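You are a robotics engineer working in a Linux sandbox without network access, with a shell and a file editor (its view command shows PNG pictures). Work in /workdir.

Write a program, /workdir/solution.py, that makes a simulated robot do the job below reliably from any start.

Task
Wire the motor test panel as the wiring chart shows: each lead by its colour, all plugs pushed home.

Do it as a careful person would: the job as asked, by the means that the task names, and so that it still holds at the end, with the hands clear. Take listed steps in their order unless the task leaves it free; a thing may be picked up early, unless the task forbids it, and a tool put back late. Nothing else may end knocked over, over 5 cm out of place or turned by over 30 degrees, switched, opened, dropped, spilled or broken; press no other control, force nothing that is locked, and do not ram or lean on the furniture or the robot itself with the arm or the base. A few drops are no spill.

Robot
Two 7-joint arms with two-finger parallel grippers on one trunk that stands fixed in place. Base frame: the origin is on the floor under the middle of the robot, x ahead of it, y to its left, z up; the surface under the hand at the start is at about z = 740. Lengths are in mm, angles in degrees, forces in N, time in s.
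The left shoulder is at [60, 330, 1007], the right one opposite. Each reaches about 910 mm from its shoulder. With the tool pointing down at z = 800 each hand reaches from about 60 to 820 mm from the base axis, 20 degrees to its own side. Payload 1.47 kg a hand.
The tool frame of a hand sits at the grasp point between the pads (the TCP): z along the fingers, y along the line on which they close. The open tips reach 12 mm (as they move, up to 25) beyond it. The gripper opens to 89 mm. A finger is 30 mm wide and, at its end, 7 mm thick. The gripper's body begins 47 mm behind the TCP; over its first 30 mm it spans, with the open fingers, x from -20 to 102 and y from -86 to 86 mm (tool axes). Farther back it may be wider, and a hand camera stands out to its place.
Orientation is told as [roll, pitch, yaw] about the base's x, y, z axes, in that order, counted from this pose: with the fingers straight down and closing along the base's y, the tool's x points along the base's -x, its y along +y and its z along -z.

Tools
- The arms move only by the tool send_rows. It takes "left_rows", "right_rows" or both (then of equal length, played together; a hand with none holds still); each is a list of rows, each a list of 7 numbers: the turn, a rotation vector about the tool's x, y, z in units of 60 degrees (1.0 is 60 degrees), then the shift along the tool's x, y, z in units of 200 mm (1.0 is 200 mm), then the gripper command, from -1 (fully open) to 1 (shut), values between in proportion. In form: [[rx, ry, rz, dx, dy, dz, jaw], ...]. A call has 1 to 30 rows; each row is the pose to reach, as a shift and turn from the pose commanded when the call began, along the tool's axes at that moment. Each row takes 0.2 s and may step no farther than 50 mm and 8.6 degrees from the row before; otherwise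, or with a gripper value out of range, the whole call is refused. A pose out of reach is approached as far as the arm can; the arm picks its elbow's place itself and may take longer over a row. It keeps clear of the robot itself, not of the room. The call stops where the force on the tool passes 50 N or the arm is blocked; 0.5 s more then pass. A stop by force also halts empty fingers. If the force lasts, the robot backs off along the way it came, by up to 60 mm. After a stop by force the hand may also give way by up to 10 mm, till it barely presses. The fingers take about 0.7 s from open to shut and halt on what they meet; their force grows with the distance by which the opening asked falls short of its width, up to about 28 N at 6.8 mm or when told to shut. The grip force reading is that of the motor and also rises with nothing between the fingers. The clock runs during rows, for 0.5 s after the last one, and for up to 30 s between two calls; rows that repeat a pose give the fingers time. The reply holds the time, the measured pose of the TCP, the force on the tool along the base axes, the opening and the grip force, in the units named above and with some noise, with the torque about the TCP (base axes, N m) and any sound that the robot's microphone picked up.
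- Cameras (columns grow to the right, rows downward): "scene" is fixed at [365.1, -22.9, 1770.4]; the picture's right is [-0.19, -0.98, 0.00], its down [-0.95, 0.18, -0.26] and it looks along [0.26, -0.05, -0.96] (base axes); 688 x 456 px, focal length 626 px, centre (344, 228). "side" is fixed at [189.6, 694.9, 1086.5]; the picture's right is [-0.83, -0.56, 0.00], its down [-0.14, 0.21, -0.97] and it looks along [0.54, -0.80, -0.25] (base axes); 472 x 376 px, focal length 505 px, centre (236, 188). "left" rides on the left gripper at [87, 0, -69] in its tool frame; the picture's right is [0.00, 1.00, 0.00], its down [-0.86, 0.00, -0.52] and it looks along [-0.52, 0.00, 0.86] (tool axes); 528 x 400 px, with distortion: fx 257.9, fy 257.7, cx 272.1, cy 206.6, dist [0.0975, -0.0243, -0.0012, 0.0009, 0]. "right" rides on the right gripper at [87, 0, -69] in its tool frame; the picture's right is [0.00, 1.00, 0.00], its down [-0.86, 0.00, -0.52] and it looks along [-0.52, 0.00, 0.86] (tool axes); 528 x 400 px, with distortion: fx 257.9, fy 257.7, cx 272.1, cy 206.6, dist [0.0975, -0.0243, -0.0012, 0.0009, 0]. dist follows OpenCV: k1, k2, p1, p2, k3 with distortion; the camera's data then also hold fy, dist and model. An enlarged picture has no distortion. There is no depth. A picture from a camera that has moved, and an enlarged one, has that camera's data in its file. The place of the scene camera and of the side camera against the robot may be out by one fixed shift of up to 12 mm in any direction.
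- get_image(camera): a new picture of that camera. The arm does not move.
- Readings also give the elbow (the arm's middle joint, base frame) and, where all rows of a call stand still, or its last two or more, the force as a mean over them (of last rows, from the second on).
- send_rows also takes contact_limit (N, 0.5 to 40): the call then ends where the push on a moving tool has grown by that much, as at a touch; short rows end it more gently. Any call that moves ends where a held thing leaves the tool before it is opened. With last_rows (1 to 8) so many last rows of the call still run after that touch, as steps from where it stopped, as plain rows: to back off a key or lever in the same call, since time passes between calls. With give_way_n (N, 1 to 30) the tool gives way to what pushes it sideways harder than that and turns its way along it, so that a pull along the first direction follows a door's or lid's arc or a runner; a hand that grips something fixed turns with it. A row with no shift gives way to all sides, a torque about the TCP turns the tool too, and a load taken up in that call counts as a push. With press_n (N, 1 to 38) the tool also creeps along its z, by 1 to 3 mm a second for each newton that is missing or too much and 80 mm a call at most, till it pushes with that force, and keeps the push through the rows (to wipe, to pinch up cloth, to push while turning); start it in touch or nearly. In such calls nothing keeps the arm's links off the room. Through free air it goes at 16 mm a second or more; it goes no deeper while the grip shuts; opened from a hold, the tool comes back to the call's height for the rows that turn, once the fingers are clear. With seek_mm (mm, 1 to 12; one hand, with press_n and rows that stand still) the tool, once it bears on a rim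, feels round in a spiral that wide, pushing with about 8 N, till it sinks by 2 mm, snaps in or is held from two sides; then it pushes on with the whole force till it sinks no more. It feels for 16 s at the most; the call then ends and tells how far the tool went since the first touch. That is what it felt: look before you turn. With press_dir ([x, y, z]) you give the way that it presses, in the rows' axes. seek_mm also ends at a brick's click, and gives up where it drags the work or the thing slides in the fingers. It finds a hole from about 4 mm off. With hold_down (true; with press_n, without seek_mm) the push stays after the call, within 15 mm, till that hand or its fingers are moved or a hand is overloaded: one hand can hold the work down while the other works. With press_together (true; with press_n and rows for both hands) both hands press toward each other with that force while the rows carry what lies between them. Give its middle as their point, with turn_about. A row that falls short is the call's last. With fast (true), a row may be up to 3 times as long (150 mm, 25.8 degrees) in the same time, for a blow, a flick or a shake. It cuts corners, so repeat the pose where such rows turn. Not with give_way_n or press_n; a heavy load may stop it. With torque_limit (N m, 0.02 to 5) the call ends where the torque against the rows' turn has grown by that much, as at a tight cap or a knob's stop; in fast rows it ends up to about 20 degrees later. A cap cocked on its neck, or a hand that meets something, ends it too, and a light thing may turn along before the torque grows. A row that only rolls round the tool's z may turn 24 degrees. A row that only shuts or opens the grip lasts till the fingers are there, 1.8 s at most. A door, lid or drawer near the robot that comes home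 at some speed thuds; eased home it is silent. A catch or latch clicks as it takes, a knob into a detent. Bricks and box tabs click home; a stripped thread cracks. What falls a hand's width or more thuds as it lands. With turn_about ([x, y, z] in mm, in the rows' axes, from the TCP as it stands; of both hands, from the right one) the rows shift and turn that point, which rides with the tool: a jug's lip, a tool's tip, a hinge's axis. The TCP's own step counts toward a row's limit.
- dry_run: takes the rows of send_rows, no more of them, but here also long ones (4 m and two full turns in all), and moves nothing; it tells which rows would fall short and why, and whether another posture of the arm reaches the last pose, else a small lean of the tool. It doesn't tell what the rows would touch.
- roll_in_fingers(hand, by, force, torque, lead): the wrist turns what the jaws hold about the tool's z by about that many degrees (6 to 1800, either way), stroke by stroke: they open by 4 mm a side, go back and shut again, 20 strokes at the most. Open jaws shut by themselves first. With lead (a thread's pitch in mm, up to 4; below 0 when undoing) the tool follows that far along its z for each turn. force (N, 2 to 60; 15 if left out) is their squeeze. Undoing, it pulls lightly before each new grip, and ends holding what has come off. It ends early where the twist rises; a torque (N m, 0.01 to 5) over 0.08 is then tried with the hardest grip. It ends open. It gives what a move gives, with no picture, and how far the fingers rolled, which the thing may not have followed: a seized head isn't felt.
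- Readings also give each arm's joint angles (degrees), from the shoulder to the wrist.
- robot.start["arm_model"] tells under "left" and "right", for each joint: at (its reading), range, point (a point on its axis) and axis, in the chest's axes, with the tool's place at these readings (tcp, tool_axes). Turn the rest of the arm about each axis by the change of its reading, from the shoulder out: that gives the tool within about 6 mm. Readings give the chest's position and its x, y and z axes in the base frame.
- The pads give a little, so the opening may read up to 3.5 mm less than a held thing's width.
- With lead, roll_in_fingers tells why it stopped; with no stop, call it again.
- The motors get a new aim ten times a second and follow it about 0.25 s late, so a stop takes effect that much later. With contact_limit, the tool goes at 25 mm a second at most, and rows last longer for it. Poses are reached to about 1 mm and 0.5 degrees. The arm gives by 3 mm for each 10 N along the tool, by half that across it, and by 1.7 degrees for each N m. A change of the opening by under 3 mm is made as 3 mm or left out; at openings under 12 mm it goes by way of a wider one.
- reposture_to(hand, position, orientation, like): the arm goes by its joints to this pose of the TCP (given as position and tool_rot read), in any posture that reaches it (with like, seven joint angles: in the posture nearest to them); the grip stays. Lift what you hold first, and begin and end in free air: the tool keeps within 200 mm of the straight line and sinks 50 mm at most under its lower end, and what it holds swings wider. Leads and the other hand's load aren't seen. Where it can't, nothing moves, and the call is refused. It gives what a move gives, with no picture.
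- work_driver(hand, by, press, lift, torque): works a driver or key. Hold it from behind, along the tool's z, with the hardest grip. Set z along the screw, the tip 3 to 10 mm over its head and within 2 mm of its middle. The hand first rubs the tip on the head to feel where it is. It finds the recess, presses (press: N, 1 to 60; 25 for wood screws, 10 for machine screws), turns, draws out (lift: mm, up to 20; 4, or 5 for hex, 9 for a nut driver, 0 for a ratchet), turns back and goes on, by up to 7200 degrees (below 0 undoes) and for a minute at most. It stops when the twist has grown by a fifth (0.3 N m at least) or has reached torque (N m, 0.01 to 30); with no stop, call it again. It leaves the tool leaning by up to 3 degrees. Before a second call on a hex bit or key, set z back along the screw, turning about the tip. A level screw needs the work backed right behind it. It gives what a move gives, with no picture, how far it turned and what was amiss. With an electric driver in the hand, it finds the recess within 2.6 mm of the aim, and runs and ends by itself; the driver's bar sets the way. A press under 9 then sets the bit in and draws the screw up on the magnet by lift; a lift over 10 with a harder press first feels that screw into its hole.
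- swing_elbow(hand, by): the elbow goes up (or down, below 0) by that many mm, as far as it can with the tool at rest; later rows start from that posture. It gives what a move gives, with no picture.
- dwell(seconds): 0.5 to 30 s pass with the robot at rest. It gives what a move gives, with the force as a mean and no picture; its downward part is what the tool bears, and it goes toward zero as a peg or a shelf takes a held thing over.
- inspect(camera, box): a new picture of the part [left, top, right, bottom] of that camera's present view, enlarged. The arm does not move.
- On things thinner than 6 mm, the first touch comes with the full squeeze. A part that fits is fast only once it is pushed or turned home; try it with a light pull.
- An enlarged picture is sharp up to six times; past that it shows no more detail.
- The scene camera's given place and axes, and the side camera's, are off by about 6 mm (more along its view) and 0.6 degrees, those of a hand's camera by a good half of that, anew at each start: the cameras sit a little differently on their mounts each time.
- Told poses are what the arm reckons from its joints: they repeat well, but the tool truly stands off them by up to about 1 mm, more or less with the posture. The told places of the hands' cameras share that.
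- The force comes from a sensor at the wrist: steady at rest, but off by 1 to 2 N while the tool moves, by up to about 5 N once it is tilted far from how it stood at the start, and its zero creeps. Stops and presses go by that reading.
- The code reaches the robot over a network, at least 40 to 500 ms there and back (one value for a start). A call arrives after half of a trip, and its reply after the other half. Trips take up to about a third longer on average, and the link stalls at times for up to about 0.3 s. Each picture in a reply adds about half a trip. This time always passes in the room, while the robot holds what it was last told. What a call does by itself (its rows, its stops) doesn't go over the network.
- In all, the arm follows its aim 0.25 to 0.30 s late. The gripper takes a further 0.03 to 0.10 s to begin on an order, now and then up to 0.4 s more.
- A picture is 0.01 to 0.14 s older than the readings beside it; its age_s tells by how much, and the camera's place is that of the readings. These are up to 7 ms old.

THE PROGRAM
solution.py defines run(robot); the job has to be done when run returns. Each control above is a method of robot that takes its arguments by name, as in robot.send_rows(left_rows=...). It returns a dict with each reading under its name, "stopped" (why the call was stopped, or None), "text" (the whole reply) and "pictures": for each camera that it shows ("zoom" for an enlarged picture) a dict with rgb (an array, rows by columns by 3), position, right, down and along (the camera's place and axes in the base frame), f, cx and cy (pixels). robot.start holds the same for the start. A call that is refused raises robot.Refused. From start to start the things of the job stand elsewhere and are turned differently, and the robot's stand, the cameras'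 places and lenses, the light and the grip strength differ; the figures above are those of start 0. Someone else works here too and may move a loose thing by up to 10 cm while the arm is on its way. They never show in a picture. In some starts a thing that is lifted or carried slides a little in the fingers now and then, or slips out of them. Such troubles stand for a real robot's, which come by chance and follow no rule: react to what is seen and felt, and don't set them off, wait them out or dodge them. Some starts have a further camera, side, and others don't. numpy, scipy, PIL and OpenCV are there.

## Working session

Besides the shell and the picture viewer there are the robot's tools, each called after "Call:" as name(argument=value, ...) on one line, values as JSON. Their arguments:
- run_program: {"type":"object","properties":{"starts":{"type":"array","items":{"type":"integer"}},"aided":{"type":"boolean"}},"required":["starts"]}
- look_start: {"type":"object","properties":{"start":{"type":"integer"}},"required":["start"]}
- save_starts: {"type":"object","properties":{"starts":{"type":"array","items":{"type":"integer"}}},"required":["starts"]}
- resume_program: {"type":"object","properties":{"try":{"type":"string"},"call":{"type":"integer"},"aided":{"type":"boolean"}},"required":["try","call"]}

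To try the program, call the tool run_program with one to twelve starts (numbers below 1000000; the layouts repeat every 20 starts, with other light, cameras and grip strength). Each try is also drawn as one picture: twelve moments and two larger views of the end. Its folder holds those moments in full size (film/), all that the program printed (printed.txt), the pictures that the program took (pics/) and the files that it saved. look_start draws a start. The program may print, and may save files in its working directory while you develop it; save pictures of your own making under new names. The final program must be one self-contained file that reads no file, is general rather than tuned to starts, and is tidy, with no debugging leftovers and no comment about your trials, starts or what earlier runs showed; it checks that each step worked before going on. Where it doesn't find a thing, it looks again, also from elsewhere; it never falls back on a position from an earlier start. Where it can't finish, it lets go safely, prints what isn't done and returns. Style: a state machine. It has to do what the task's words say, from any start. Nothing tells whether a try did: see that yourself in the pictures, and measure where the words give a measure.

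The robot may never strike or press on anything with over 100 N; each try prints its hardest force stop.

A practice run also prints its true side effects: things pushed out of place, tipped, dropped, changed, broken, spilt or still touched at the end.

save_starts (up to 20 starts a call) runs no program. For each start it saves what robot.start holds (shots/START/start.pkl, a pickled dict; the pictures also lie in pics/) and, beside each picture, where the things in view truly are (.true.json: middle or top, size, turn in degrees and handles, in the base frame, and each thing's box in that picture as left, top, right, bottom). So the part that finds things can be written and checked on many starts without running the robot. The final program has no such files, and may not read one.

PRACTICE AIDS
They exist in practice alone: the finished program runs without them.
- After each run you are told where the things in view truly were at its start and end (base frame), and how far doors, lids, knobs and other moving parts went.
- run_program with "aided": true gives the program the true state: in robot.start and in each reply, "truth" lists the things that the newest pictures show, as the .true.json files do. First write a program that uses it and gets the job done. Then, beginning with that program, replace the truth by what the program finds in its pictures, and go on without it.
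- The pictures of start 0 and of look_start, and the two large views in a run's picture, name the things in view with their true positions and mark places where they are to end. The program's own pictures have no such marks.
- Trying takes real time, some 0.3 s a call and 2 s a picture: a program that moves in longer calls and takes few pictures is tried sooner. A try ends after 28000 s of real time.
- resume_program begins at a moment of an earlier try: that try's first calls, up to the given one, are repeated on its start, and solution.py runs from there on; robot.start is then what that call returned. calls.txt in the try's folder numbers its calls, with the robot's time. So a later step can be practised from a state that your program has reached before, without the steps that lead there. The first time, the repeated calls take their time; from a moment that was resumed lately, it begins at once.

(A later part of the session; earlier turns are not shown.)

```bash
cd /workdir && ls && wc -l src/*.py && cat mk.sh && cat src/a_head.py src/b_motion.py
```

```text
a.out
a.pk
an1.py
an2.py
an3.py
an4.py
b.out
b.pk
b1.py
b2.py
b3.py
b4.py
c1.py
c2.py
c3.py
c4.py
cal.pk
common.py
e1.py
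e2.py
e3.py
e4.py
e5.py
h1.py
h2.py
holds.pk
k1.py
k2.py
k3.pk
k3.py
k4.py
k5.py
k6.py
k7.py
k8.py
ld.py
lg.sh
lib0.py
lj.py
mk.sh
mont.py
p1.py
p2.py
p3.py
p4.py
pics
runs
sc.py
sh.py
shots
solution.py
src
src_v1
src_v2
src_v3
src_v4
start0
story.py
t1.py
t2.py
t3.out
t3.py
t4.py
t5.py
t6.py
t7.py
t8.py
t9.py
v
z1.py
   119 src/a_head.py
   436 src/b_motion.py
    84 src/c_view.py
    37 src/d_panel.py
    92 src/dev.py
    92 src/e_survey.py
   253 src/f_plugs.py
   427 src/g_plan.py
   762 src/h_job.py
    13 src/x_arm.py
    25 src/x_collect.py
    27 src/x_seat.py
    18 src/x_settle.py
  2385 total
cd /workdir; cat src/[a-c]_*.py src/d_*.py src/[e-w]_*.py src/dev.py > solution.py; python3 -c "import solution"
"""Wire the motor test panel as its chart shows.

A state machine.  The hand cameras find the panel and the plugs.  A lying plug is taken with
a leaning hand, so that it stands upright once the hand has swung over; a plug that can't be
taken like that is first laid out on the free bench.  Each plug is then felt into its socket
and pushed till it snaps home.  Lengths are in mm, forces in N, angles in degrees (joint
angles in radians).
"""
from dataclasses import dataclass, field, replace
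from enum import Enum, auto

import cv2
import numpy as np
from scipy.optimize import least_squares
from scipy.spatial.transform import Rotation

# The chart: each lead's two sockets.
WIRING = {
    "red": ("SUPPLY OUT", "FUSE IN"),
    "black": ("SUPPLY IN", "MOTOR OUT"),
    "blue": ("METER IN", "LAMP OUT"),
    "yellow": ("LAMP IN", "FUSE OUT"),
    "green": ("METER OUT", "MOTOR IN"),
}

# The panel, in its own frame: x to the back, y to the left, z = 0 on top of the sockets.
MODULES = {"LAMP": (71.5, 94.0), "SUPPLY": (71.5, 0.0), "METER": (71.5, -94.0),
           "MOTOR": (-28.5, 50.0), "FUSE": (-28.5, -50.0)}
SOCKETS = {f"{name} {pole}": np.array([x - 21.5, y + dy, 0.0])
           for name, (x, y) in MODULES.items() for pole, dy in (("IN", 21.0), ("OUT", -21.0))}
MODULE_HALF, COLLAR_R, COLLAR_H = 42.0, 7.0, 3.0
BOARD_X, BOARD_Y, BOARD_TOP, BENCH_TOP = (-86.0, 126.0), 148.0, -33.0, -45.0
KNOBS = {"LAMP": (12.0, 24.0), "MOTOR": (4.0, 14.0), "FUSE": (10.0, 11.0)}  # radius, top

# The part of the bench that the arms keep to, in the panel's frame.
FRONT_EDGE, RIGHT_WALL, LEFT_CLUTTER = -340.0, -550.0, 410.0

# A lead; stations along a plug are counted from the tip of its pin.
PIN_END, MIDDLE, BODY_END, PLUG_END = 15.5, 29.5, 43.5, 53.5
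PIN_R, BODY_R, CORD_R, CORD_LENGTH = 2.0, 6.0, 2.0, 350.0

# The hand, in the tool frame.
PAD_HALF, PAD_TIP, FULL_GAP = 16.0, 24.7, 88.8
CAMERA_AT = np.array([87.0, 0.0, -69.0])
CAMERA_TILT = 31.0

UP = np.array([0.0, 0.0, 1.0])
HAND_DOWN = np.diag([-1.0, 1.0, -1.0])


def unit(v):
    return v / np.linalg.norm(v, axis=-1, keepdims=True)


def level(heading):
    """The level unit vector with this heading."""
    a = np.radians(heading)
    return np.stack([np.cos(a), np.sin(a), np.zeros_like(a)], -1)


def heading_of(v):
    return float(np.degrees(np.arctan2(v[1], v[0])))


def wrap(angle):
    return (angle + 180.0) % 360.0 - 180.0


def tool_axes(heading, tilt):
    """Tool axes with the camera's side to this heading and the fingers tilted that way."""
    heading, tilt = np.broadcast_arrays(np.asarray(heading, float), np.radians(tilt))
    out, sin, cos = level(heading), np.sin(tilt)[..., None], np.cos(tilt)[..., None]
    x, z = out * cos + UP * sin, out * sin - UP * cos
    return np.stack([x, np.cross(z, x), z], -1)


def turn(vector):
    """The rotation matrix of a rotation vector in degrees."""
    return Rotation.from_rotvec(vector, degrees=True).as_matrix()


def turn_vector(R):
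    """The rotation vectors, in radians, of many rotation matrices."""
    sine = (R[:, [2, 0, 1], [1, 2, 0]] - R[:, [1, 2, 0], [2, 0, 1]]) / 2
    size = np.linalg.norm(sine, axis=1) + 1e-12
    return sine * (np.arctan2(size, (np.trace(R, axis1=1, axis2=2) - 1) / 2) / size)[:, None]


def floats(values):
    return [float(v) for v in values]


class Panel:
    """Where the panel stands."""

    def __init__(self, x, y, z, yaw):
        self.pose = np.array([x, y, z, yaw], float)
        self.origin, self.axes = self.pose[:3], turn([0, 0, yaw])
        self.bench = z + BENCH_TOP

    def to_base(self, points):
        return np.asarray(points, float) @ self.axes.T + self.origin

    def to_own(self, points):
        return (points - self.origin) @ self.axes

    def socket(self, name):
        return self.to_base(SOCKETS[name])

    def top_at(self, point):
        """The height of the surface under a point: a module, the board or the bench."""
        x, y, _ = self.to_own(point)
        if any(max(abs(x - mx), abs(y - my)) < MODULE_HALF for mx, my in MODULES.values()):
            return self.origin[2] - COLLAR_H
        if BOARD_X[0] < x < BOARD_X[1] and abs(y) < BOARD_Y:
            return self.origin[2] + BOARD_TOP
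        return self.bench


# ---------------------------------------------------------------- arms and obstacles

class Chain:
    """The kinematics of one arm, for many postures at once."""

    def __init__(self, start, side):
        model = start["arm_model"][side]
        chest, origin = np.array(start["chest axes"]).T, np.array(start["chest position"])
        self.zero = np.radians(model["at"])
        self.low, self.high = np.radians(model["range"]).T
        self.points = np.array(model["point"]) @ chest.T + origin
        self.axes = unit(np.array(model["axis"]) @ chest.T)
        self.tcp = chest @ model["tcp"] + origin
        self.tool = Rotation.from_matrix(chest @ np.array(model["tool_axes"]).T).as_matrix()
        self.skew = np.array([np.cross(np.eye(3), axis) for axis in self.axes])
        self.mirror = np.sign(self.axes[4] @ (self.points[5] - self.points[3]))
        self.wall = -np.inf  # the y of the wall to the right, once it is known

    def forward(self, q):
        """TCP, tool axes, joint places and joint axes of the postures q."""
        change = np.atleast_2d(q) - self.zero
        n = len(change)
        R, shift = np.tile(np.eye(3), (n, 1, 1)), np.zeros((n, 3))
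        places, axes = np.empty((n, 7, 3)), np.empty((n, 7, 3))
        for j, K in enumerate(self.skew):
            places[:, j], axes[:, j] = R @ self.points[j] + shift, R @ self.axes[j]
            angle = change[:, j, None, None]
            R = R @ (np.eye(3) + np.sin(angle) * K + (1 - np.cos(angle)) * (K @ K))
            shift = places[:, j] - R @ self.points[j]
        return R @ self.tcp + shift, R @ self.tool, places, axes

    def solve(self, p, R, q, rounds=40, ease=0.0):
        """Postures near q for the poses p, R, and which of them get there.

        With ease, the spare joint motion lifts the elbow, draws it off the wall and leaves
        the joints' ends; without, this is how the arm itself follows a straight move."""
        q = np.array(np.atleast_2d(q), float)
        low, high, loose = self.low + 0.1, self.high - 0.1, np.ones(q.shape, bool)
        for k in range(rounds + 1):
            tcp, tool, places, axes = self.forward(q)
            miss = np.hstack([(p - tcp) / 300, turn_vector(R @ tool.transpose(0, 2, 1))])
            if k == rounds:
                return q, np.linalg.norm(miss, axis=1) < 3e-3
            J = np.concatenate([np.cross(axes, tcp[:, None] - places) / 300, axes], 2)
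            J *= loose[..., None]
            wish = np.zeros_like(q)
            if ease and k < rounds - 2:
                wish = np.maximum(0, low + 0.6 - q) - np.maximum(0, q - high + 0.6)
                housing = places[:, 3] - 72 * self.mirror * axes[:, 3]
                sway = np.cross(axes[:, :3], housing[:, None] - places[:, :3]) / 300
                sag = np.clip((places[:, 0, 2] + 200 - places[:, 3, 2]) / 300, 0, 1)
                crowded = np.clip((self.wall + 135 - housing[:, 1]) / 70, 0, 1)
                wish[:, :3] += sway[..., 2] * sag[:, None] + sway[..., 1] * crowded[:, None]
                wish *= ease
            rest = miss - np.einsum("nji,nj->ni", J, wish)
            gain = np.linalg.solve(J.transpose(0, 2, 1) @ J + 5e-4 * np.eye(6), rest[..., None])
            step = wish + (J @ gain)[..., 0]
            step *= np.minimum(1, 0.4 / (np.abs(step).max(1) + 1e-9))[:, None]
            loose = (q + step >= low) & (q + step <= high)
            q = np.clip(q + step, low, high)

    def strain(self, q):
        """How awkward postures are: joints near their ends, a low or inward elbow, a stretch."""
        q = np.atleast_2d(q)
        places = self.forward(q)[2]
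        room = np.degrees(np.minimum(q - self.low, self.high - q))
        shoulder, elbow, wrist = places[:, 0], places[:, 3], places[:, 5]
        return ((np.maximum(0, 28 - room) / 12) ** 2).sum(1) \
            + (np.maximum(0, shoulder[:, 2] + 140 - elbow[:, 2]) / 90) ** 2 \
            + (np.maximum(0, 190 - np.hypot(elbow[:, 1], np.maximum(elbow[:, 0], 0))) / 50) ** 2 \
            + (np.maximum(0, np.linalg.norm(wrist - shoulder, axis=1) - 620) / 15) ** 2

    def balls(self, places, axes):
        """Balls that cover the arm between shoulder and wrist: their places and radii."""
        shoulder, top, elbow, wrist = places[:, [0, 2, 3, 5]].transpose(1, 0, 2)
        hinge, fore, bend = self.mirror * axes[:, 3:6].transpose(1, 0, 2)
        points = [0.2 * shoulder + 0.8 * top, elbow, elbow - 72 * hinge,
                  wrist - 262 * fore - 55 * hinge, wrist - 175 * fore - 10 * hinge,
                  wrist - 95 * fore - 36 * bend, wrist - 52 * bend, wrist]
        return np.stack(points, 1), np.array([60.0, 56, 52, 52, 55, 58, 50, 55])


def finger_balls(gap):
    """Small balls along the rims of the finger tips: x, y, z and radius in the tool frame."""
    tip = PAD_TIP - 13.0 * (gap / FULL_GAP) ** 3
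    rim = [(x, tip - 3.5) for x in (-12.5, -6, 0, 6, 12.5)]
    rim += [(x, tip - back) for x in (-12.5, 12.5) for back in (11, 20, 32)]
    balls = [(x, s * (gap / 2 + 3.5), z, 3.5) for x, z in rim for s in (-1, 1)]
    balls += [(0, s * (gap / 2 + 6.5), tip - back, 7.5) for back in (21, 34) for s in (-1, 1)]
    return np.array(balls)


def body_balls(gap):
    """Balls that cover the gripper's body, its linkage, its camera and the flange."""
    paired = [(0, gap / 2 + 14, -26, 15), (0, 47 + gap / 3, -58, 13), (0, 26, -70, 29),
              (0, 22, -105, 34), (0, 14, -140, 40), (-45, 9, -96, 17), (-45, 9, -117, 17)]
    single = [(93, 0, -86, 20), (70, 0, -105, 8), (50, 0, -118, 8),
              (0, 0, -180, 41), (0, 0, -220, 41), (0, 0, -255, 43)]
    return np.array([(x, s * y, z, r) for x, y, z, r in paired for s in (-1, 1)] + single, float)


def box_distance(points, boxes):
    """The distance from points to the nearest of some boxes (low corner, high corner)."""
    best = np.full(points.shape[:-1], np.inf)
    for low, high in boxes:
        out = np.maximum(np.asarray(low) - points, points - np.asarray(high))
        inside = np.minimum(out.max(-1), 0)
        best = np.minimum(best, np.sqrt((np.maximum(out, 0) ** 2).sum(-1)) + inside)
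    return best


class Room:
    """What the arms have to keep clear of."""

    def __init__(self, panel, filled=()):
        self.panel, self.filled = panel, list(filled)
        h = MODULE_HALF
        self.low = [((BOARD_X[0], -BOARD_Y, -99), (BOARD_X[1], BOARD_Y, BOARD_TOP))]
        self.low += [((x - h, y - h, -99), (x + h, y + h, -COLLAR_H)) for x, y in MODULES.values()]
        for name, (r, top) in KNOBS.items():
            x, y = MODULES[name]
            self.low.append(((x + 23 - r, y - r, -9), (x + 23 + r, y + r, top)))
        self.cords = []
        for name in self.filled:
            at = SOCKETS[name]
            self.low.append((at - [7, 7, 5], at + [7, 7, PLUG_END - PIN_END + 6]))
            self.cords.append((at - [35, 35, 0], at + [35, 35, 80]))
        self.tall = [((-2000, -2000, -999), (2000, RIGHT_WALL, 2000)),
                     ((-150, LEFT_CLUTTER, -99), (40, 2000, BENCH_TOP + 45)),
                     ((-200, LEFT_CLUTTER + 140, -99), (40, 2000, BENCH_TOP + 260)),
                     ((40, LEFT_CLUTTER + 20, -99), (2000, 2000, BENCH_TOP + 340))]

    def distance(self, points):
        """From points in the base frame to everything solid but the bench top."""
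        own = self.panel.to_own(points)
        x, y, z = own[..., 0], own[..., 1], own[..., 2] - BENCH_TOP
        chart = np.maximum.reduce([0.906 * (BOARD_X[1] - x) + 0.423 * z, z - 290,
                                   -270 - y, y - 370])
        best = np.minimum(chart, box_distance(own, self.tall))
        near = (z < 190) & (np.abs(x) < 230) & (np.abs(y) < 260)
        best[near] = np.minimum(best[near], box_distance(own[near], self.low))
        return best

    def ball_room(self, p, R, balls, bench=True):
        """The least clearance of balls that ride with tools at the poses p, R."""
        points = p[:, None] + balls[:, :3] @ R.transpose(0, 2, 1)
        gaps = self.distance(points)
        if bench:
            gaps = np.minimum(gaps, points[..., 2] - self.panel.bench)
        return (gaps - balls[:, 3]).min(1)

    def among_cords(self, p, R, balls):
        """How deep such balls reach in among the cords that arch over the plugs."""
        if not self.cords:
            return np.zeros(len(p))
        points = self.panel.to_own(p[:, None] + balls[:, :3] @ R.transpose(0, 2, 1))
        return np.maximum(0, balls[:, 3] - box_distance(points, self.cords)).max(1)


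class Arm:
    """One arm of the robot: its readings, its moves and the planning of its postures."""

    def __init__(self, link, side):
        self.link, self.side = link, side
        self.sign = 1 if side == "left" else -1
        self.chain = Chain(link.last, side)
        self.random = np.random.default_rng(1)
        self.jaw, self.other, self.home = -1.0, None, None
        self.room = None  # what its straight moves keep clear of, once that is known
        self.mount = np.zeros(6)  # how the camera sits off its told place: shift, turn

    # Readings

    def read(self, name):
        return np.array(self.link.last[f"{self.side}_{name}"], float)

    @property
    def pose(self):
        rot = Rotation.from_euler("xyz", self.read("tool_rot"), degrees=True).as_matrix()
        return self.read("position"), rot @ HAND_DOWN

    @property
    def joints(self):
        return np.radians(self.read("joint angles"))

    @property
    def gap(self):
        return float(self.read("finger_gap"))

    @property
    def force(self):
        steady = f"{self.side}_mean force" in self.link.last
        return self.read("mean force" if steady else "ft_force")

    # Moves

    def shift(self, by, spin=(0, 0, 0), step=25.0, rest=2, **options):
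        """Move the commanded pose by a shift and a turn (base axes); True if not stopped."""
        p, R = self.pose
        if self.room and np.linalg.norm(by) + 4 * np.linalg.norm(spin) > 25 \
                and not len(self.foresee([p + by], [turn(spin) @ R])):
            return False
        by, spin = R.T @ np.asarray(by, float), R.T @ np.asarray(spin, float)
        n = int(np.ceil(max(np.linalg.norm(by) / step, np.linalg.norm(spin) / 6, 1)))
        n = min(n, 30 - rest)
        rows = [floats([*spin * k / n / 60, *by * k / n / 200, self.jaw]) for k in range(1, n + 1)]
        reply = self.link.call("send_rows", **{f"{self.side}_rows": rows + rows[-1:] * rest},
                               **options)
        return not reply["stopped"]

    def move(self, p, R=None, **options):
        """Go straight to a pose; True if not stopped."""
        here, axes = self.pose
        spin = np.zeros(3) if R is None else \
            Rotation.from_matrix(R @ axes.T).as_rotvec(degrees=True)
        return self.shift(p - here, spin, **options)

    def trace(self, places, axes, **options):
        """Go through some poses in one call; True if not stopped."""
        here, start = self.pose
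        rows, p, R = [], here, start
        for goal, goal_axes in zip(places, axes):
            spin = Rotation.from_matrix(goal_axes @ R.T).as_rotvec(degrees=True)
            n = int(np.ceil(max(np.linalg.norm(goal - p) / 40, np.linalg.norm(spin) / 8, 1)))
            for share in np.arange(1, n + 1) / n:
                turned = Rotation.from_matrix(start.T @ turn(spin * share) @ R)
                rows.append(floats([*turned.as_rotvec(degrees=True) / 60,
                                    *(p + (goal - p) * share - here) @ start / 200, self.jaw]))
            p, R = goal, goal_axes
        reply = self.link.call("send_rows", **{f"{self.side}_rows": rows[:30]}, **options)
        return not reply["stopped"]

    def set_gap(self, gap):
        self.jaw = float(np.clip(1 - 2 * gap / FULL_GAP, -1, 1))
        self.shift(np.zeros(3), rest=1)

    def repose(self, q, p=None, R=None):
        """Go by the joints to the posture q (to the pose p, R, if given)."""
        if p is None:
            p, R = (part[0] for part in self.chain.forward(q)[:2])
        angles = Rotation.from_matrix(R @ HAND_DOWN).as_euler("xyz", degrees=True)
        try:
            reply = self.link.call("reposture_to", hand=self.side, position=floats(p),
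                                   orientation=floats(angles), like=floats(np.degrees(q)))
        except self.link.robot.Refused:
            return False
        return not reply["stopped"] and np.linalg.norm(self.pose[0] - p) < 10

    def line_up(self, room, places, axes, goal):
        """Swing the elbow so that tracing these poses will end near the posture goal."""
        p, R = self.pose
        for place, tool in [*zip(places[::-1], axes[::-1]), (p, R)]:
            goal, reached = self.chain.solve(place, tool, goal, 5)
        apart = np.abs(goal - self.joints).max()
        for left in range(int(np.ceil(apart / 0.3)), 0, -1) if reached[0] and apart > 0.1 else ():
            q, reached = self.chain.solve(p, R, self.joints + (goal - self.joints) / left, 5)
            clear = self.arm_room(room, np.vstack([self.joints, q]))
            if not reached[0] or np.abs(q - self.joints).max() > 0.5 \
                    or clear[1] < min(22, clear[0]) or not self.repose(q[0], p, R):
                break

    # Planning

    def foresee(self, places, axes):
        """The postures that straight moves through some poses lead to, as far as they are free."""
        (p, R), q, postures = self.pose, self.joints, []
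        margin = min(22, self.arm_room(self.room, q)[0] - 2)
        for goal, goal_axes in zip(places, axes):
            spin = Rotation.from_matrix(goal_axes @ R.T).as_rotvec(degrees=True)
            n = int(np.ceil(max(np.linalg.norm(goal - p) / 18, np.linalg.norm(spin) / 5, 1)))
            for share in np.arange(1, n + 1) / n:
                q, reached = self.chain.solve(p + (goal - p) * share, turn(spin * share) @ R, q, 4)
                if not reached[0] or self.arm_room(self.room, q)[0] < margin:
                    return np.reshape(postures, (-1, 7))
            p, R = goal, goal_axes
            postures.append(q[0])
        return np.array(postures)

    def hand(self):
        """Balls over the hand as it is open now, in the tool frame."""
        return np.vstack([body_balls(self.gap), finger_balls(self.gap)[::3]])

    def all_balls(self, q, gap):
        """Balls over the whole arm and hand in the postures q: their places and radii."""
        p, R, places, axes = self.chain.forward(q)
        hand = np.vstack([body_balls(gap), [(0, s * (gap / 2 + 6), 4, 24) for s in (-1, 1)]])
        links, radii = self.chain.balls(places, axes)
        return (np.concatenate([links, p[:, None] + hand[:, :3] @ R.transpose(0, 2, 1)], 1),
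                np.concatenate([radii, hand[:, 3]]))

    def arm_room(self, room, q, parked=False):
        """Clearance of the arm from the room, and of arm and hand from the rest of the robot.

        With parked, the other arm is taken to have made way."""
        points, radii = self.all_balls(q, 40.0)
        links = points[:, :8]
        gaps = np.minimum(room.distance(links), links[..., 2] - room.panel.bench) - radii[:8]
        known = parked and self.other.home is not None
        theirs, their_radii = self.other.all_balls(self.other.home if known else self.other.joints,
                                                   self.other.gap)
        solid, solid_radii = list(theirs[0, ::2]), list(their_radii[::2] + 15)
        for arm in (self, self.other):
            solid += [arm.chain.points[0] - [0, 0, down] for down in (0, 110, 220)]
            solid_radii += [75.0] * 3
        apart = np.linalg.norm(points[:, 2::2, None] - np.array(solid), axis=-1) \
            - radii[2::2, None] - np.array(solid_radii)
        return np.minimum(gaps.min(1), apart.min((1, 2)) - 15)

    def postures(self, room, p, R, seeds=40, parked=False):
        """Free postures for the poses p, R: which pose each is for, the posture, its cost."""
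        p, R = np.reshape(p, (-1, 3)), np.reshape(R, (-1, 3, 3))
        which = np.repeat(np.arange(len(p)), seeds)
        q = self.random.uniform(self.chain.low, self.chain.high, (len(which), 7))
        near = np.arange(len(q)) % 3 == 0
        q[near] = self.joints + self.random.normal(0, 0.4, (near.sum(), 7))
        q[::seeds] = self.joints
        q, _ = self.chain.solve(p[which], R[which], q, 22)
        q, reached = self.chain.solve(p[which], R[which], q, 14, ease=0.3)
        which, q = which[reached], q[reached]
        if not len(q):
            return which, q, np.zeros(0)
        clear = self.arm_room(room, q, parked)
        cost = self.chain.strain(q) + (np.maximum(0, 70 - clear) / 30) ** 2
        return which[clear > 30], q[clear > 30], cost[clear > 30]

    def way_costs(self, room, starts, ends):
        """The costs of going straight by the joints; infinite where that isn't free."""
        starts, ends = np.broadcast_arrays(np.atleast_2d(starts), np.atleast_2d(ends))
        n = int(np.clip(np.abs(ends - starts).max() / 0.12, 6, 30))
        q = starts[:, None] + np.linspace(0, 1, n)[:, None] * (ends - starts)[:, None]
        q = q.reshape(-1, 7)
        p, R = self.chain.forward(q)[:2]
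        hand = self.hand()
        cost = np.abs(ends - starts).max(1) * 0.6 + np.linalg.norm(ends - starts, axis=1) * 0.3 \
            + room.among_cords(p, R, hand + [0, 0, 0, 25]).reshape(-1, n).max(1) / 8
        for clear, margin, slack in ((room.ball_room(p, R, hand), 40, 4),
                                     (self.arm_room(room, q), 22, 0.1)):
            clear = clear.reshape(-1, n)
            cost[clear.min(1) < np.minimum(margin, clear[:, [0, -1]].min(1) - slack)] = np.inf
        return cost

    def route(self, room, goals, costs):
        """The best of some goal postures (its index) and the postures on the way there."""
        here = self.joints
        order = np.argsort(costs + 0.6 * np.abs(goals - here).max(1))[:14]
        total = costs[order] + self.way_costs(room, here, goals[order])
        least = (costs[order] + 1.2 * np.abs(goals[order] - here).max(1)).min()
        best, answer = total.min(), (order[total.argmin()], [goals[order[total.argmin()]]])
        for attempt, k in enumerate(np.resize(order[:4], 10)):
            if best < least + 1.5 or (np.isfinite(best) and attempt >= 4):
                break
            share = self.random.uniform(0, 1, (90, 1))
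            via = here + share * (goals[k] - here) + self.random.normal(0, 0.45, (90, 7))
            via = np.clip(via, self.chain.low + 0.15, self.chain.high - 0.15)
            p, R = self.chain.forward(via)[:2]
            via = via[(p[:, 2] > room.panel.bench + 180) & (self.arm_room(room, via) > 30)
                      & (room.ball_room(p, R, self.hand()) > 60)][:20]
            if len(via):
                cost = costs[k] + 0.5 + self.way_costs(room, here, via) \
                    + self.way_costs(room, via, goals[k])
                if cost.min() < best:
                    best, answer = cost.min(), (k, [via[cost.argmin()], goals[k]])
        return answer if np.isfinite(best) else (None, [])

    def follow(self, way, p=None, R=None):
        """Go through postures, in pieces short enough to stay on the planned way."""
        for k, goal in enumerate(way):
            start = self.joints
            pieces = max(1, int(np.ceil((np.abs(goal - start) / [1, 1, 1, 1, 1.3, 1.3, 2]).max())))
            for piece in range(1, pieces + 1):
                last = piece == pieces and k == len(way) - 1
                q = start + (goal - start) * piece / pieces
                if not (self.repose(q, p, R) if last else self.repose(q)):
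                    return False
        return True

    def go(self, room, p, R, extra=0.0):
        """Take the empty hand to the best of some poses; False if none can be reached."""
        p, R = np.reshape(p, (-1, 3)), np.reshape(R, (-1, 3, 3))
        extra = np.broadcast_to(extra, len(p))
        free = np.flatnonzero(room.ball_room(p, R, self.hand()) > 25)
        for _ in range(3 if len(free) else 0):
            which, q, cost = self.postures(room, p[free], R[free], max(12, 120 // len(free)))
            if not len(q):
                return False
            k, way = self.route(room, q, cost + extra[free[which]])
            if way and self.follow(way, p[free[which[k]]], R[free[which[k]]]):
                return True
        return False

    def reach(self, room, q, p=None, R=None):
        """Take the empty hand to a posture (to the pose p, R, if given); False if it can't."""
        for _ in range(2):
            way = self.route(room, q[None], np.zeros(1))[1]
            if way and self.follow(way, p, R):
                return True
        return False

    def park(self, room):
        """Stand high up on the own side, out of the other arm's way."""
        if self.home is None:
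            spot = self.chain.points[0] + [240, 0, 90]
            spot[1] = max(spot[1] + self.sign * 30, self.chain.wall + 170)
            headings = -self.sign * np.array([45.0, 90, 135])
            _, q, cost = self.postures(room, np.tile(spot, (3, 1)), tool_axes(headings, 0))
            if not len(q):
                return
            self.home = q[np.argmin(cost + 0.5 * np.abs(q[:, [0, 2, 4, 6]]).sum(1))]
        for _ in range(3):
            if np.linalg.norm(self.pose[0] - self.chain.forward(self.home)[0]) < 15 \
                    or self.reach(room, self.home):
                return
            self.shift(UP * 60, contact_limit=6)

    def look_at(self, room, target, distance, headings=range(0, 360, 30), slants=(0,)):
        """Aim the camera at a point from that far; slant is the view's angle to the vertical."""
        options = np.array([(h, s) for s in slants for h in headings], float)
        R = tool_axes(options[:, 0], CAMERA_TILT - options[:, 1])
        along = R @ [-np.sin(np.radians(CAMERA_TILT)), 0, np.cos(np.radians(CAMERA_TILT))]
        p = target - along * distance - R @ CAMERA_AT
        return self.go(room, p, R, np.abs(options[:, 1] - slants[0]) / 12)


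class Link:
    """The calls to the robot, and its latest readings."""

    def __init__(self, robot):
        self.robot, self.last, self.heard = robot, robot.start, ""

    def call(self, name, **arguments):
        self.last = getattr(self.robot, name)(**arguments)
        self.heard += "".join(line for line in self.last["text"].splitlines()
                              if line.startswith("heard"))
        return self.last
```

```bash
cd /workdir && cat src/g_plan.py
```

```text
# ---------------------------------------------------------------- planning

OPEN_GAP, HELD_GAP, RELEASE_GAP = 26.0, 12.0, 23.0
LIFT, HOVER, HOIST, TRAIL = 45.0, 26.0, 450.0, 45.0
REAR_CORNER, FRONT_CORNER = np.array([[-PAD_HALF, 0, PAD_TIP], [PAD_HALF, 0, PAD_TIP]])
STARTED = 11.5  # how deep the pin is pushed before the hand moves up to the plug's neck


@dataclass
class Hold:
    """How a plug sits in the hand: the tip of its pin and its axis, in the tool frame."""
    tip: np.ndarray
    axis: np.ndarray

    @classmethod
    def of(cls, plug, p, R):
        return cls((plug.tip - p) @ R, plug.axis @ R)

    def plug(self, colour, p, R):
        return Plug(colour, p + R @ self.tip, R @ self.axis)

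    def balls(self):
        stations = np.array([3.0, 20, 38, 52])[:, None]
        return np.column_stack([self.tip - stations * self.axis, [3, 7, 7, 5]])

    def turned(self, R, way):
        """Tool axes near R with which the pin points that way."""
        return Rotation.from_rotvec(np.cross(R @ self.axis, way)).as_matrix() @ R

    def upright(self, headings):
        """Tool axes that stand the plug on its pin, with the camera to these headings."""
        tilt = np.degrees(np.arctan2(self.axis[0], self.axis[2]))
        return self.turned(tool_axes(headings, -tilt), -UP)


@dataclass(frozen=True)
class Grasp:
    """A way to take a plug: leaning by an angle to its axis, or from above (90) at a station."""
    angle: float
    station: float = MIDDLE
    flipped: bool = False
    gap: float = OPEN_GAP
    cost: float = 0.0

    @property
    def leaning(self):
        return self.angle < 90

    def pose(self, plug):
        side = unit(np.cross(UP, plug.axis))
        frame = np.column_stack([plug.axis, side, np.cross(plug.axis, side)])
        R = frame @ tool_axes(180 * self.flipped, 90 - self.angle)
        if not self.leaning:
            return plug.at(self.station) - 2.8 * frame[:, 2] - R[:, 2] * PAD_TIP, R
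        station = max(36.5, STARTED + 1.5 + 2 * PAD_HALF * np.sin(np.radians(self.angle)))
        return plug.at(station) - 5.2 * frame[:, 2] - R @ REAR_CORNER, R

    def usual_hold(self):
        plug = Plug("", np.zeros(3), level(0.0))
        return Hold.of(plug, *self.pose(plug))

    def fits(self, room, plug):
        """Whether the open hand has room there and on its way down."""
        p, R = self.pose(plug)
        p, R = p + np.outer([0, 15, LIFT], UP), np.tile(R, (3, 1, 1))
        return room.ball_room(p, R, finger_balls(self.gap), bench=False).min() > 0.7 \
            and room.ball_room(p, R, body_balls(self.gap)).min() > 5


LEANING = [Grasp(angle, gap=gap, cost=cost + (OPEN_GAP - gap) / 4)
           for gap in (OPEN_GAP, 20) for angle, cost in ((35, 0), (45, 0.3), (55, 0.8))]
FROM_ABOVE = [Grasp(90, station, flipped, gap, cost + 2 * flipped + (OPEN_GAP - gap) / 8)
              for station, cost in ((MIDDLE, 0), (40, 0.5), (19, 0.6), (50, 1.5), (8, 2))
              for flipped in (False, True) for gap in (OPEN_GAP, 19)]


@dataclass
class Goals:
    """Tool poses at which a carry may end, and their costs.

    The cord may be hoisted over a point on the way; it ends up running toward its tether.
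    From a goal the hand has to be able to go on down by sink."""
    places: np.ndarray
    axes: np.ndarray
    costs: np.ndarray
    sink: float = LIFT
    over: np.ndarray = None
    tether: np.ndarray = None

    @classmethod
    def single(cls, p, R):
        return cls(p[None], R[None], np.zeros(1))

    def within_reach(self, arm):
        near = in_reach(arm, self.places, self.axes)
        return replace(self, places=self.places[near], axes=self.axes[near], costs=self.costs[near])

    def wrapping(self, places, axes):
        """The costs of carries for bringing the hand between the plug and its tether."""
        if self.tether is None:
            return 0.0
        late = slice(places.shape[1] * (1 if self.over is None else 3) // 4, None)
        toward = (self.tether - places[:, late]) * [1, 1, 0]
        facing = ramp((unit(toward) * axes[:, late, :, 0]).sum(-1), -0.1, 0.7)
        taut = 1 + 5 * ramp(np.linalg.norm(toward, axis=-1), 90, 220)
        return (facing * (taut if self.over is None else 2.5)).max(1)


@dataclass
class Target:
    """A socket to fill, and where the lead's other plug is seated or is to land."""
    socket: str
    anchor: np.ndarray = None
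    landing: Plug = None
    cost: float = 0.0

    def goals(self, room, hold):
        """Hand poses over the socket from which a held plug can be pushed home."""
        R, hole = hold.upright(np.arange(0.0, 360.0, 15.0)), room.panel.socket(self.socket)
        started = hole - UP * (STARTED + 1.5) - R @ hold.tip
        seated = hole + UP * (BODY_END - PIN_END) - R @ FRONT_CORNER
        body, fingers = body_balls(RELEASE_GAP), finger_balls(RELEASE_GAP)
        clear = np.min([room.ball_room(p, R, body)
                        for p in (started, seated, seated - 60 * R[..., 2])], axis=0)
        snug = room.ball_room(started + 3 * UP, R, fingers)
        costs = np.maximum(0, 25 - clear) / 12 + np.maximum(0, 4 - snug) / 3 \
            + room.among_cords(started, R, body) / 15 + self.cost
        good = (clear > 6) & (snug > 1)
        hover = max(HOVER, 80 - (hold.tip - CAMERA_AT) @ hold.axis)  # to see the hole from above
        over = self.landing and self.landing.middle + UP * HOIST
        return Goals((hole + UP * hover - R @ hold.tip)[good], R[good], costs[good],
                     hover + STARTED, over, over if self.landing else self.anchor)


@dataclass
class Way:
    """A planned carry: the tool's poses and the arm's postures along it."""
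    places: np.ndarray
    axes: np.ndarray
    postures: np.ndarray
    cost: float

    def part(self, which):
        return Way(self.places[which], self.axes[which], self.postures[which], self.cost)


@dataclass
class Plan:
    """Which arm takes a plug and how; with a place, the plug is laid there first."""
    arm: Arm
    plug: Plug
    grasp: Grasp
    way: Way
    target: Target = None
    place: Plug = None


def cheapest(plans):
    return min((plan for plan in plans if plan), key=lambda plan: plan.way.cost, default=None)


def in_reach(arm, p, R):
    """A quick test of poses: whether the wrist could be within the arm's span."""
    tcp, tool, places, _ = arm.chain.forward(arm.chain.zero)
    elbow_side = tool[0].T @ (places[0, 5] - tcp[0])
    span = np.linalg.norm(p + R[..., 2] * elbow_side[2] - places[0, 0], axis=-1)
    return (span < 690) & (span > 200)


def ease(s, start, end):
    x = ramp(s, start, end)
    return 0.5 * x + 0.5 * x * x * (3 - 2 * x)


def rear_tracks(first, last, over):
    """Tracks for the rear of a carried plug, each with its share of the turn and its cost."""
    if over is not None:
        s = np.linspace(0, 1, 33)[:, None]
        at = first + ease(s, 0.12, 0.5) * (over - first) + ease(s, 0.62, 0.97) * (last - over)
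        at[:, 2:] = first[2] + ease(s, 0, 0.38) * (over[2] - first[2]) \
            + ease(s, 0.48, 1) * (last[2] - over[2])
        return [(at, ease(s, *turning), cost)
                for turning, cost in (((0, 0.55), 0.0), ((0.2, 0.6), 0.1), ((0.3, 0.95), 0.8))]
    s, tracks = np.linspace(0, 1, 21)[:, None], []
    for turning, going, cost in (((0, 1), (0, 1), 0.0), ((0, 0.6), (0.3, 1), 0.2),
                                 ((0.3, 1), (0, 0.65), 0.3)):
        for raised in (0.0, 45.0, 85.0):
            at = first + ease(s, going[0], going[1] - 0.12 * (raised > 0)) * (last - first)
            at[:, 2:] = first[2] + ease(s, 0, 0.35) * (last[2] + raised - first[2]) \
                - raised * ease(s, 0.8, 1)
            tracks.append((at, ease(s, *turning), cost + raised / 60))
    return tracks


def carry_paths(hold, p0, R0, goals):
    """Candidate carries to some goals: their tool places, tool axes and costs."""
    rear = hold.tip - PLUG_END * hold.axis
    places, axes, costs = [], [], []
    for p1, R1, extra in zip(goals.places, goals.axes, goals.costs):
        tracks = rear_tracks(p0 + R0 @ rear, p1 + R1 @ rear, goals.over)
        at, share, cost = (np.array(column) for column in zip(*tracks))
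        least = wrap(heading_of(R1[:, 1]) - heading_of(R0[:, 1]))
        for swing in [least] + [least - 360 * np.sign(least)] * (abs(least) > 110):
            tilt = Rotation.from_matrix(turn(-swing * UP) @ R1 @ R0.T).as_rotvec(degrees=True)
            flat = share.reshape(-1, 1)
            R = (turn(flat * swing * UP) @ turn(flat * tilt) @ R0).reshape(len(at), -1, 3, 3)
            places.append(at - R @ rear)
            axes.append(R)
            costs.append(extra + cost + abs(swing) / 300)
    return np.concatenate(places), np.concatenate(axes), np.concatenate(costs)


def best_carry(arm, room, hold, p0, R0, starts, start_costs, goals):
    """The best carry from any of some postures to any of some goals, or None."""
    if not len(goals.places) or not len(starts):
        return None
    places, axes, costs = carry_paths(hold, p0, R0, goals)
    balls = np.vstack([body_balls(HELD_GAP), finger_balls(HELD_GAP)[::5], hold.balls()])
    p, R = places[:, 2::2].reshape(-1, 3), axes[:, 2::2].reshape(-1, 3, 3)
    clear = room.ball_room(p, R, balls).reshape(len(places), -1).min(1)
    cords = room.among_cords(p, R, balls).reshape(len(places), -1)
    costs = costs + (cords[:, :-1].max(1) + cords.mean(1)) / 18 + np.maximum(0, 20 - clear) / 10 \
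        + goals.wrapping(places, axes)
    free = np.flatnonzero(clear > 8)
    free = free[np.argsort(costs[free])[:300 // len(starts)]]
    path, start = (a.ravel() for a in np.meshgrid(free, np.arange(len(starts))))
    cost, track = costs[path] + start_costs[start], starts[start][:, None]
    for k in range(1, places.shape[1]):
        if not len(path):
            return None
        q, reached = arm.chain.solve(places[path, k], axes[path, k], track[:, -1], 5, ease=0.1)
        jump = np.abs(q - track[:, -1]).max(1)
        keep = reached & (jump < 0.55)
        cost = cost + 0.8 * arm.chain.strain(q) / places.shape[1] + 0.6 * jump ** 2
        path, cost, track = path[keep], cost[keep], np.concatenate([track, q[:, None]], 1)[keep]
    if not len(path):
        return None
    down, reached = arm.chain.solve(places[path, -1] - UP * goals.sink, axes[path, -1],
                                    track[:, -1], 6)
    cost = cost + 0.5 * np.maximum(arm.chain.strain(track[:, -1]), arm.chain.strain(down))
    for k in np.flatnonzero(reached)[np.argsort(cost[reached])[:40]]:
        clear = arm.arm_room(room, np.vstack([track[k, ::2], down[k]]), parked=True)
        if clear[1:].min() > min(30, clear[0] - 3):
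            return Way(places[path[k]], axes[path[k]], track[k], float(cost[k]))
    return None


def grasp_postures(arm, room, p, R):
    """A few different postures from which the hand can go down to a grasp, and their costs."""
    _, q, cost = arm.postures(room, p + UP * LIFT, R, parked=True)
    if not len(q):
        return q, cost
    down, reached = arm.chain.solve(p, R, q, 5)
    reached &= arm.arm_room(room, down, parked=True) > 22
    cost = 0.5 * (cost + arm.chain.strain(down)) + 0.1 * np.abs(q - arm.joints).max(1)
    chosen = []
    for k in np.argsort(cost):
        if reached[k] and len(chosen) < 3 and all(np.abs(q[k] - q[c]).max() > 1 for c in chosen):
            chosen.append(k)
    return q[chosen], cost[chosen]


def plan_grasp(arm, room, plug, grasp, goals_for):
    """The best carry after that grasp; goals_for gives the goals for a hold."""
    p, R = grasp.pose(plug)
    if not in_reach(arm, p, R):
        return None
    hold = Hold.of(plug, p, R)
    goals = goals_for(hold).within_reach(arm)
    if not len(goals.places):
        return None
    starts, costs = grasp_postures(arm, room, p, R)
    way = best_carry(arm, room, hold, p + UP * LIFT, R, starts, costs + grasp.cost, goals)
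    return way and Plan(arm, plug, grasp, way)


def plan_insertion(arms, room, plug, target, grasps):
    """A plan that takes a lying plug straight to its socket, or None."""
    best, tried = None, set()
    for grasp in grasps:
        if grasp.angle not in tried and grasp.fits(room, plug) \
                and (not best or best.way.cost > target.cost + grasp.cost + 2):
            tried.add(grasp.angle)
            best = cheapest([best] + [plan_grasp(arm, room, plug, grasp,
                                                 lambda hold: target.goals(room, hold))
                                      for arm in arms])
    if best:
        best.target = target
    return best


def footprint(plugs):
    """Points of the bench that a lying plug and the fingers beside it need."""
    along, across = (a.reshape(-1, 1)
                     for a in np.meshgrid(np.arange(-50, 41, 10), [-22, -11, 0, 11, 22]))
    middles, axes = np.array([(plug.middle, plug.axis) for plug in plugs]).transpose(1, 0, 2)
    return middles[:, None] + along * axes[:, None] + across * np.cross(UP, axes)[:, None]


def landings(room, plug, socket, clutter):
    """Where a lead hoisted by one plug may land its other, on the way to a socket; best first."""
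    panel, targets = room.panel, []
    share = np.linspace(0, 1, 15)[:, None]
    for out in level(np.arange(90.0, 271.0, 10.0)):
        spot = SOCKETS[socket] + out * CORD_LENGTH
        if spot[0] < FRONT_EDGE + 45 or not RIGHT_WALL + 110 < spot[1] < LEFT_CLUTTER - 20:
            continue
        spot = panel.to_base([*spot[:2], BENCH_TOP + BODY_R])
        landing = Plug(plug.colour, spot + MIDDLE * panel.axes @ out, panel.axes @ out)
        flight = room.distance(plug.middle + share * (spot - plug.middle))
        cord = SOCKETS[socket] + out * np.linspace(20, 290, 28)[:, None]
        crossed = sum(np.linalg.norm(cord - SOCKETS[name], axis=1).min() < 22
                      for name in room.filled)
        cost = np.linalg.norm(spot - plug.middle) / 250 + 8 * (flight[2:] < 20).mean() \
            + 8 * clutter(footprint([landed(landing)])).mean() + crossed \
            + 3 * (room.distance(panel.to_base(cord) - 6 * UP) < 0).mean()
        targets.append(Target(socket, landing=landing, cost=cost))
    return sorted(targets, key=lambda target: target.cost)


def landed(landing):
    """The cord keeps some bend, so a plug comes to lie short of where it touched down."""
    return replace(landing, tip=landing.tip - 110 * landing.axis)


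def hoist_targets(arms, room, plug, clutter):
    """Ways to begin a lead: hoisted by one plug, and lowered so that the other lands well."""
    chosen = []
    for first, second in (WIRING[plug.colour], WIRING[plug.colour][::-1]):
        later, targets = Room(room.panel, [*room.filled, first]), []
        for target in landings(room, plug, first, clutter)[:7]:
            if len(targets) >= 2 and target.cost + 0.7 > targets[1].cost:
                break
            onward = plan_insertion(arms, later, landed(target.landing),
                                    Target(second, room.panel.socket(first)), LEANING[:2])
            target.cost += min(0.6 * onward.way.cost, 5) if onward else 5
            targets = sorted([*targets, target], key=lambda target: target.cost)
        chosen += targets[:3]
    return sorted(chosen, key=lambda target: target.cost)


def laying_places(arms, room, plug, anchor, clutter):
    """Places on the bench from which a plug could be taken leaning, the handiest first."""
    panel = room.panel
    spots = [(x, y, BENCH_TOP + BODY_R) for x in range(-285, 100, 30) for y in range(-420, 361, 30)
             if x < BOARD_X[0] - 40 or abs(y) > BOARD_Y + 40]
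    headings = np.tile(np.arange(0.0, 360.0, 22.5), len(spots))
    middle, axis = np.repeat(panel.to_base(spots), 16, axis=0), level(headings)
    p, R = LEANING[1].pose(Plug("", np.array([MIDDLE, 0, 0]), level(0.0)))
    spin = turn(np.outer(headings, UP))
    p, R = middle + spin @ p, spin @ R
    good = np.any([in_reach(arm, p - 50 * R[..., 2], R) for arm in arms], axis=0)
    rear = middle - axis * (PLUG_END - MIDDLE)
    if anchor is not None:
        slack = np.linalg.norm((rear - TRAIL * axis - anchor)[:, :2], axis=1)
        good &= slack < CORD_LENGTH - 120
    for back in (0, 30):  # the cord may draw a released plug back
        good[good] = (room.distance((middle - back * axis)[good]) > 40) \
            & (room.ball_room((p - back * axis)[good], R[good], body_balls(OPEN_GAP), False) > 15)
    middle, axis, rear = middle[good], axis[good], rear[good]
    places = [Plug(plug.colour, at + MIDDLE * way, way) for at, way in zip(middle, axis)]
    if not places:
        return []
    source = plug.at(PLUG_END + 110) if anchor is None else anchor
    costs = np.linalg.norm(middle - plug.middle, axis=1) / 150 \
        + 9 * clutter(footprint(places)).mean(1) \
        + 1.2 * (1 - (unit(rear - source) * axis).sum(1)) + 0.4 * (1 - axis @ plug.axis) \
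        + np.maximum(0, np.linalg.norm(middle - panel.origin, axis=1) - 280) / 90 \
        + np.maximum(0, 300 - middle[:, 0]) / 40
    return [(places[k], costs[k]) for k in np.argsort(costs)]


def laying_pose(grasp, hold, place):
    """The hand's pose that lays a held plug level at a place."""
    R = hold.turned(grasp.pose(place)[1], place.axis)
    return place.tip - R @ hold.tip, R


def laying_approach(grasp, hold, place):
    """Where a carry to a place ends: behind it and above it, so that the cord trails."""
    p, R = laying_pose(grasp, hold, place)
    return p - TRAIL * place.axis + UP * LIFT, R


def plan_laying(arms, room, plug, target, clutter, grasps):
    """A plan that lays a plug where it can be taken to its socket from, or None."""
    grasps = sorted((grasp for grasp in grasps if grasp.fits(room, plug)), key=lambda g: g.cost)
    grasps = [next(g for g in grasps if g.flipped == way) for way in {g.flipped for g in grasps}]
    best, tried, good = None, [], 0
    for place, cost in laying_places(arms, room, plug, target.anchor, clutter) if grasps else []:
        if good >= 3 or len(tried) > 20 or (best and best.way.cost < cost + target.cost + 2.5):
            break
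        if any(place.axis @ other.axis > 0.99 and np.linalg.norm(place.tip - other.tip) < 70
               for other in tried):
            continue
        tried.append(place)
        plan = cheapest(plan_grasp(
            arm, room, plug, grasp,
            lambda hold, grasp=grasp: Goals.single(*laying_approach(grasp, hold, place)))
            for arm in arms for grasp in grasps)
        onward = plan and plan_insertion(arms, room, place, target, LEANING[:3])
        if onward:
            plan.place, plan.target = place, target
            plan.way.cost = cost + onward.way.cost + 0.6 * plan.way.cost
            best, good = cheapest([best, plan]), good + 1
    return best


def plan_plug(arms, room, plugs, targets, clutter, grasps_for):
    """The best plan for any of some plugs: straight to a socket, or else to a better place."""
    best = None
    for target in targets:
        for plug in plugs:
            if not best or best.way.cost > target.cost + 1.5:
                leaning = [grasp for grasp in grasps_for(plug) if grasp.leaning]
                best = cheapest([best, plan_insertion(arms, room, plug, target, leaning)])
    for target in targets:
        for plug in plugs:
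            if not best or best.way.cost > target.cost + 6.5:
                upright = [grasp for grasp in grasps_for(plug) if not grasp.leaning]
                plan = plan_laying(arms, room, plug, target, clutter, upright)
                if plan:
                    plan.way.cost += 3
                best = cheapest([best, plan])
    return best
```

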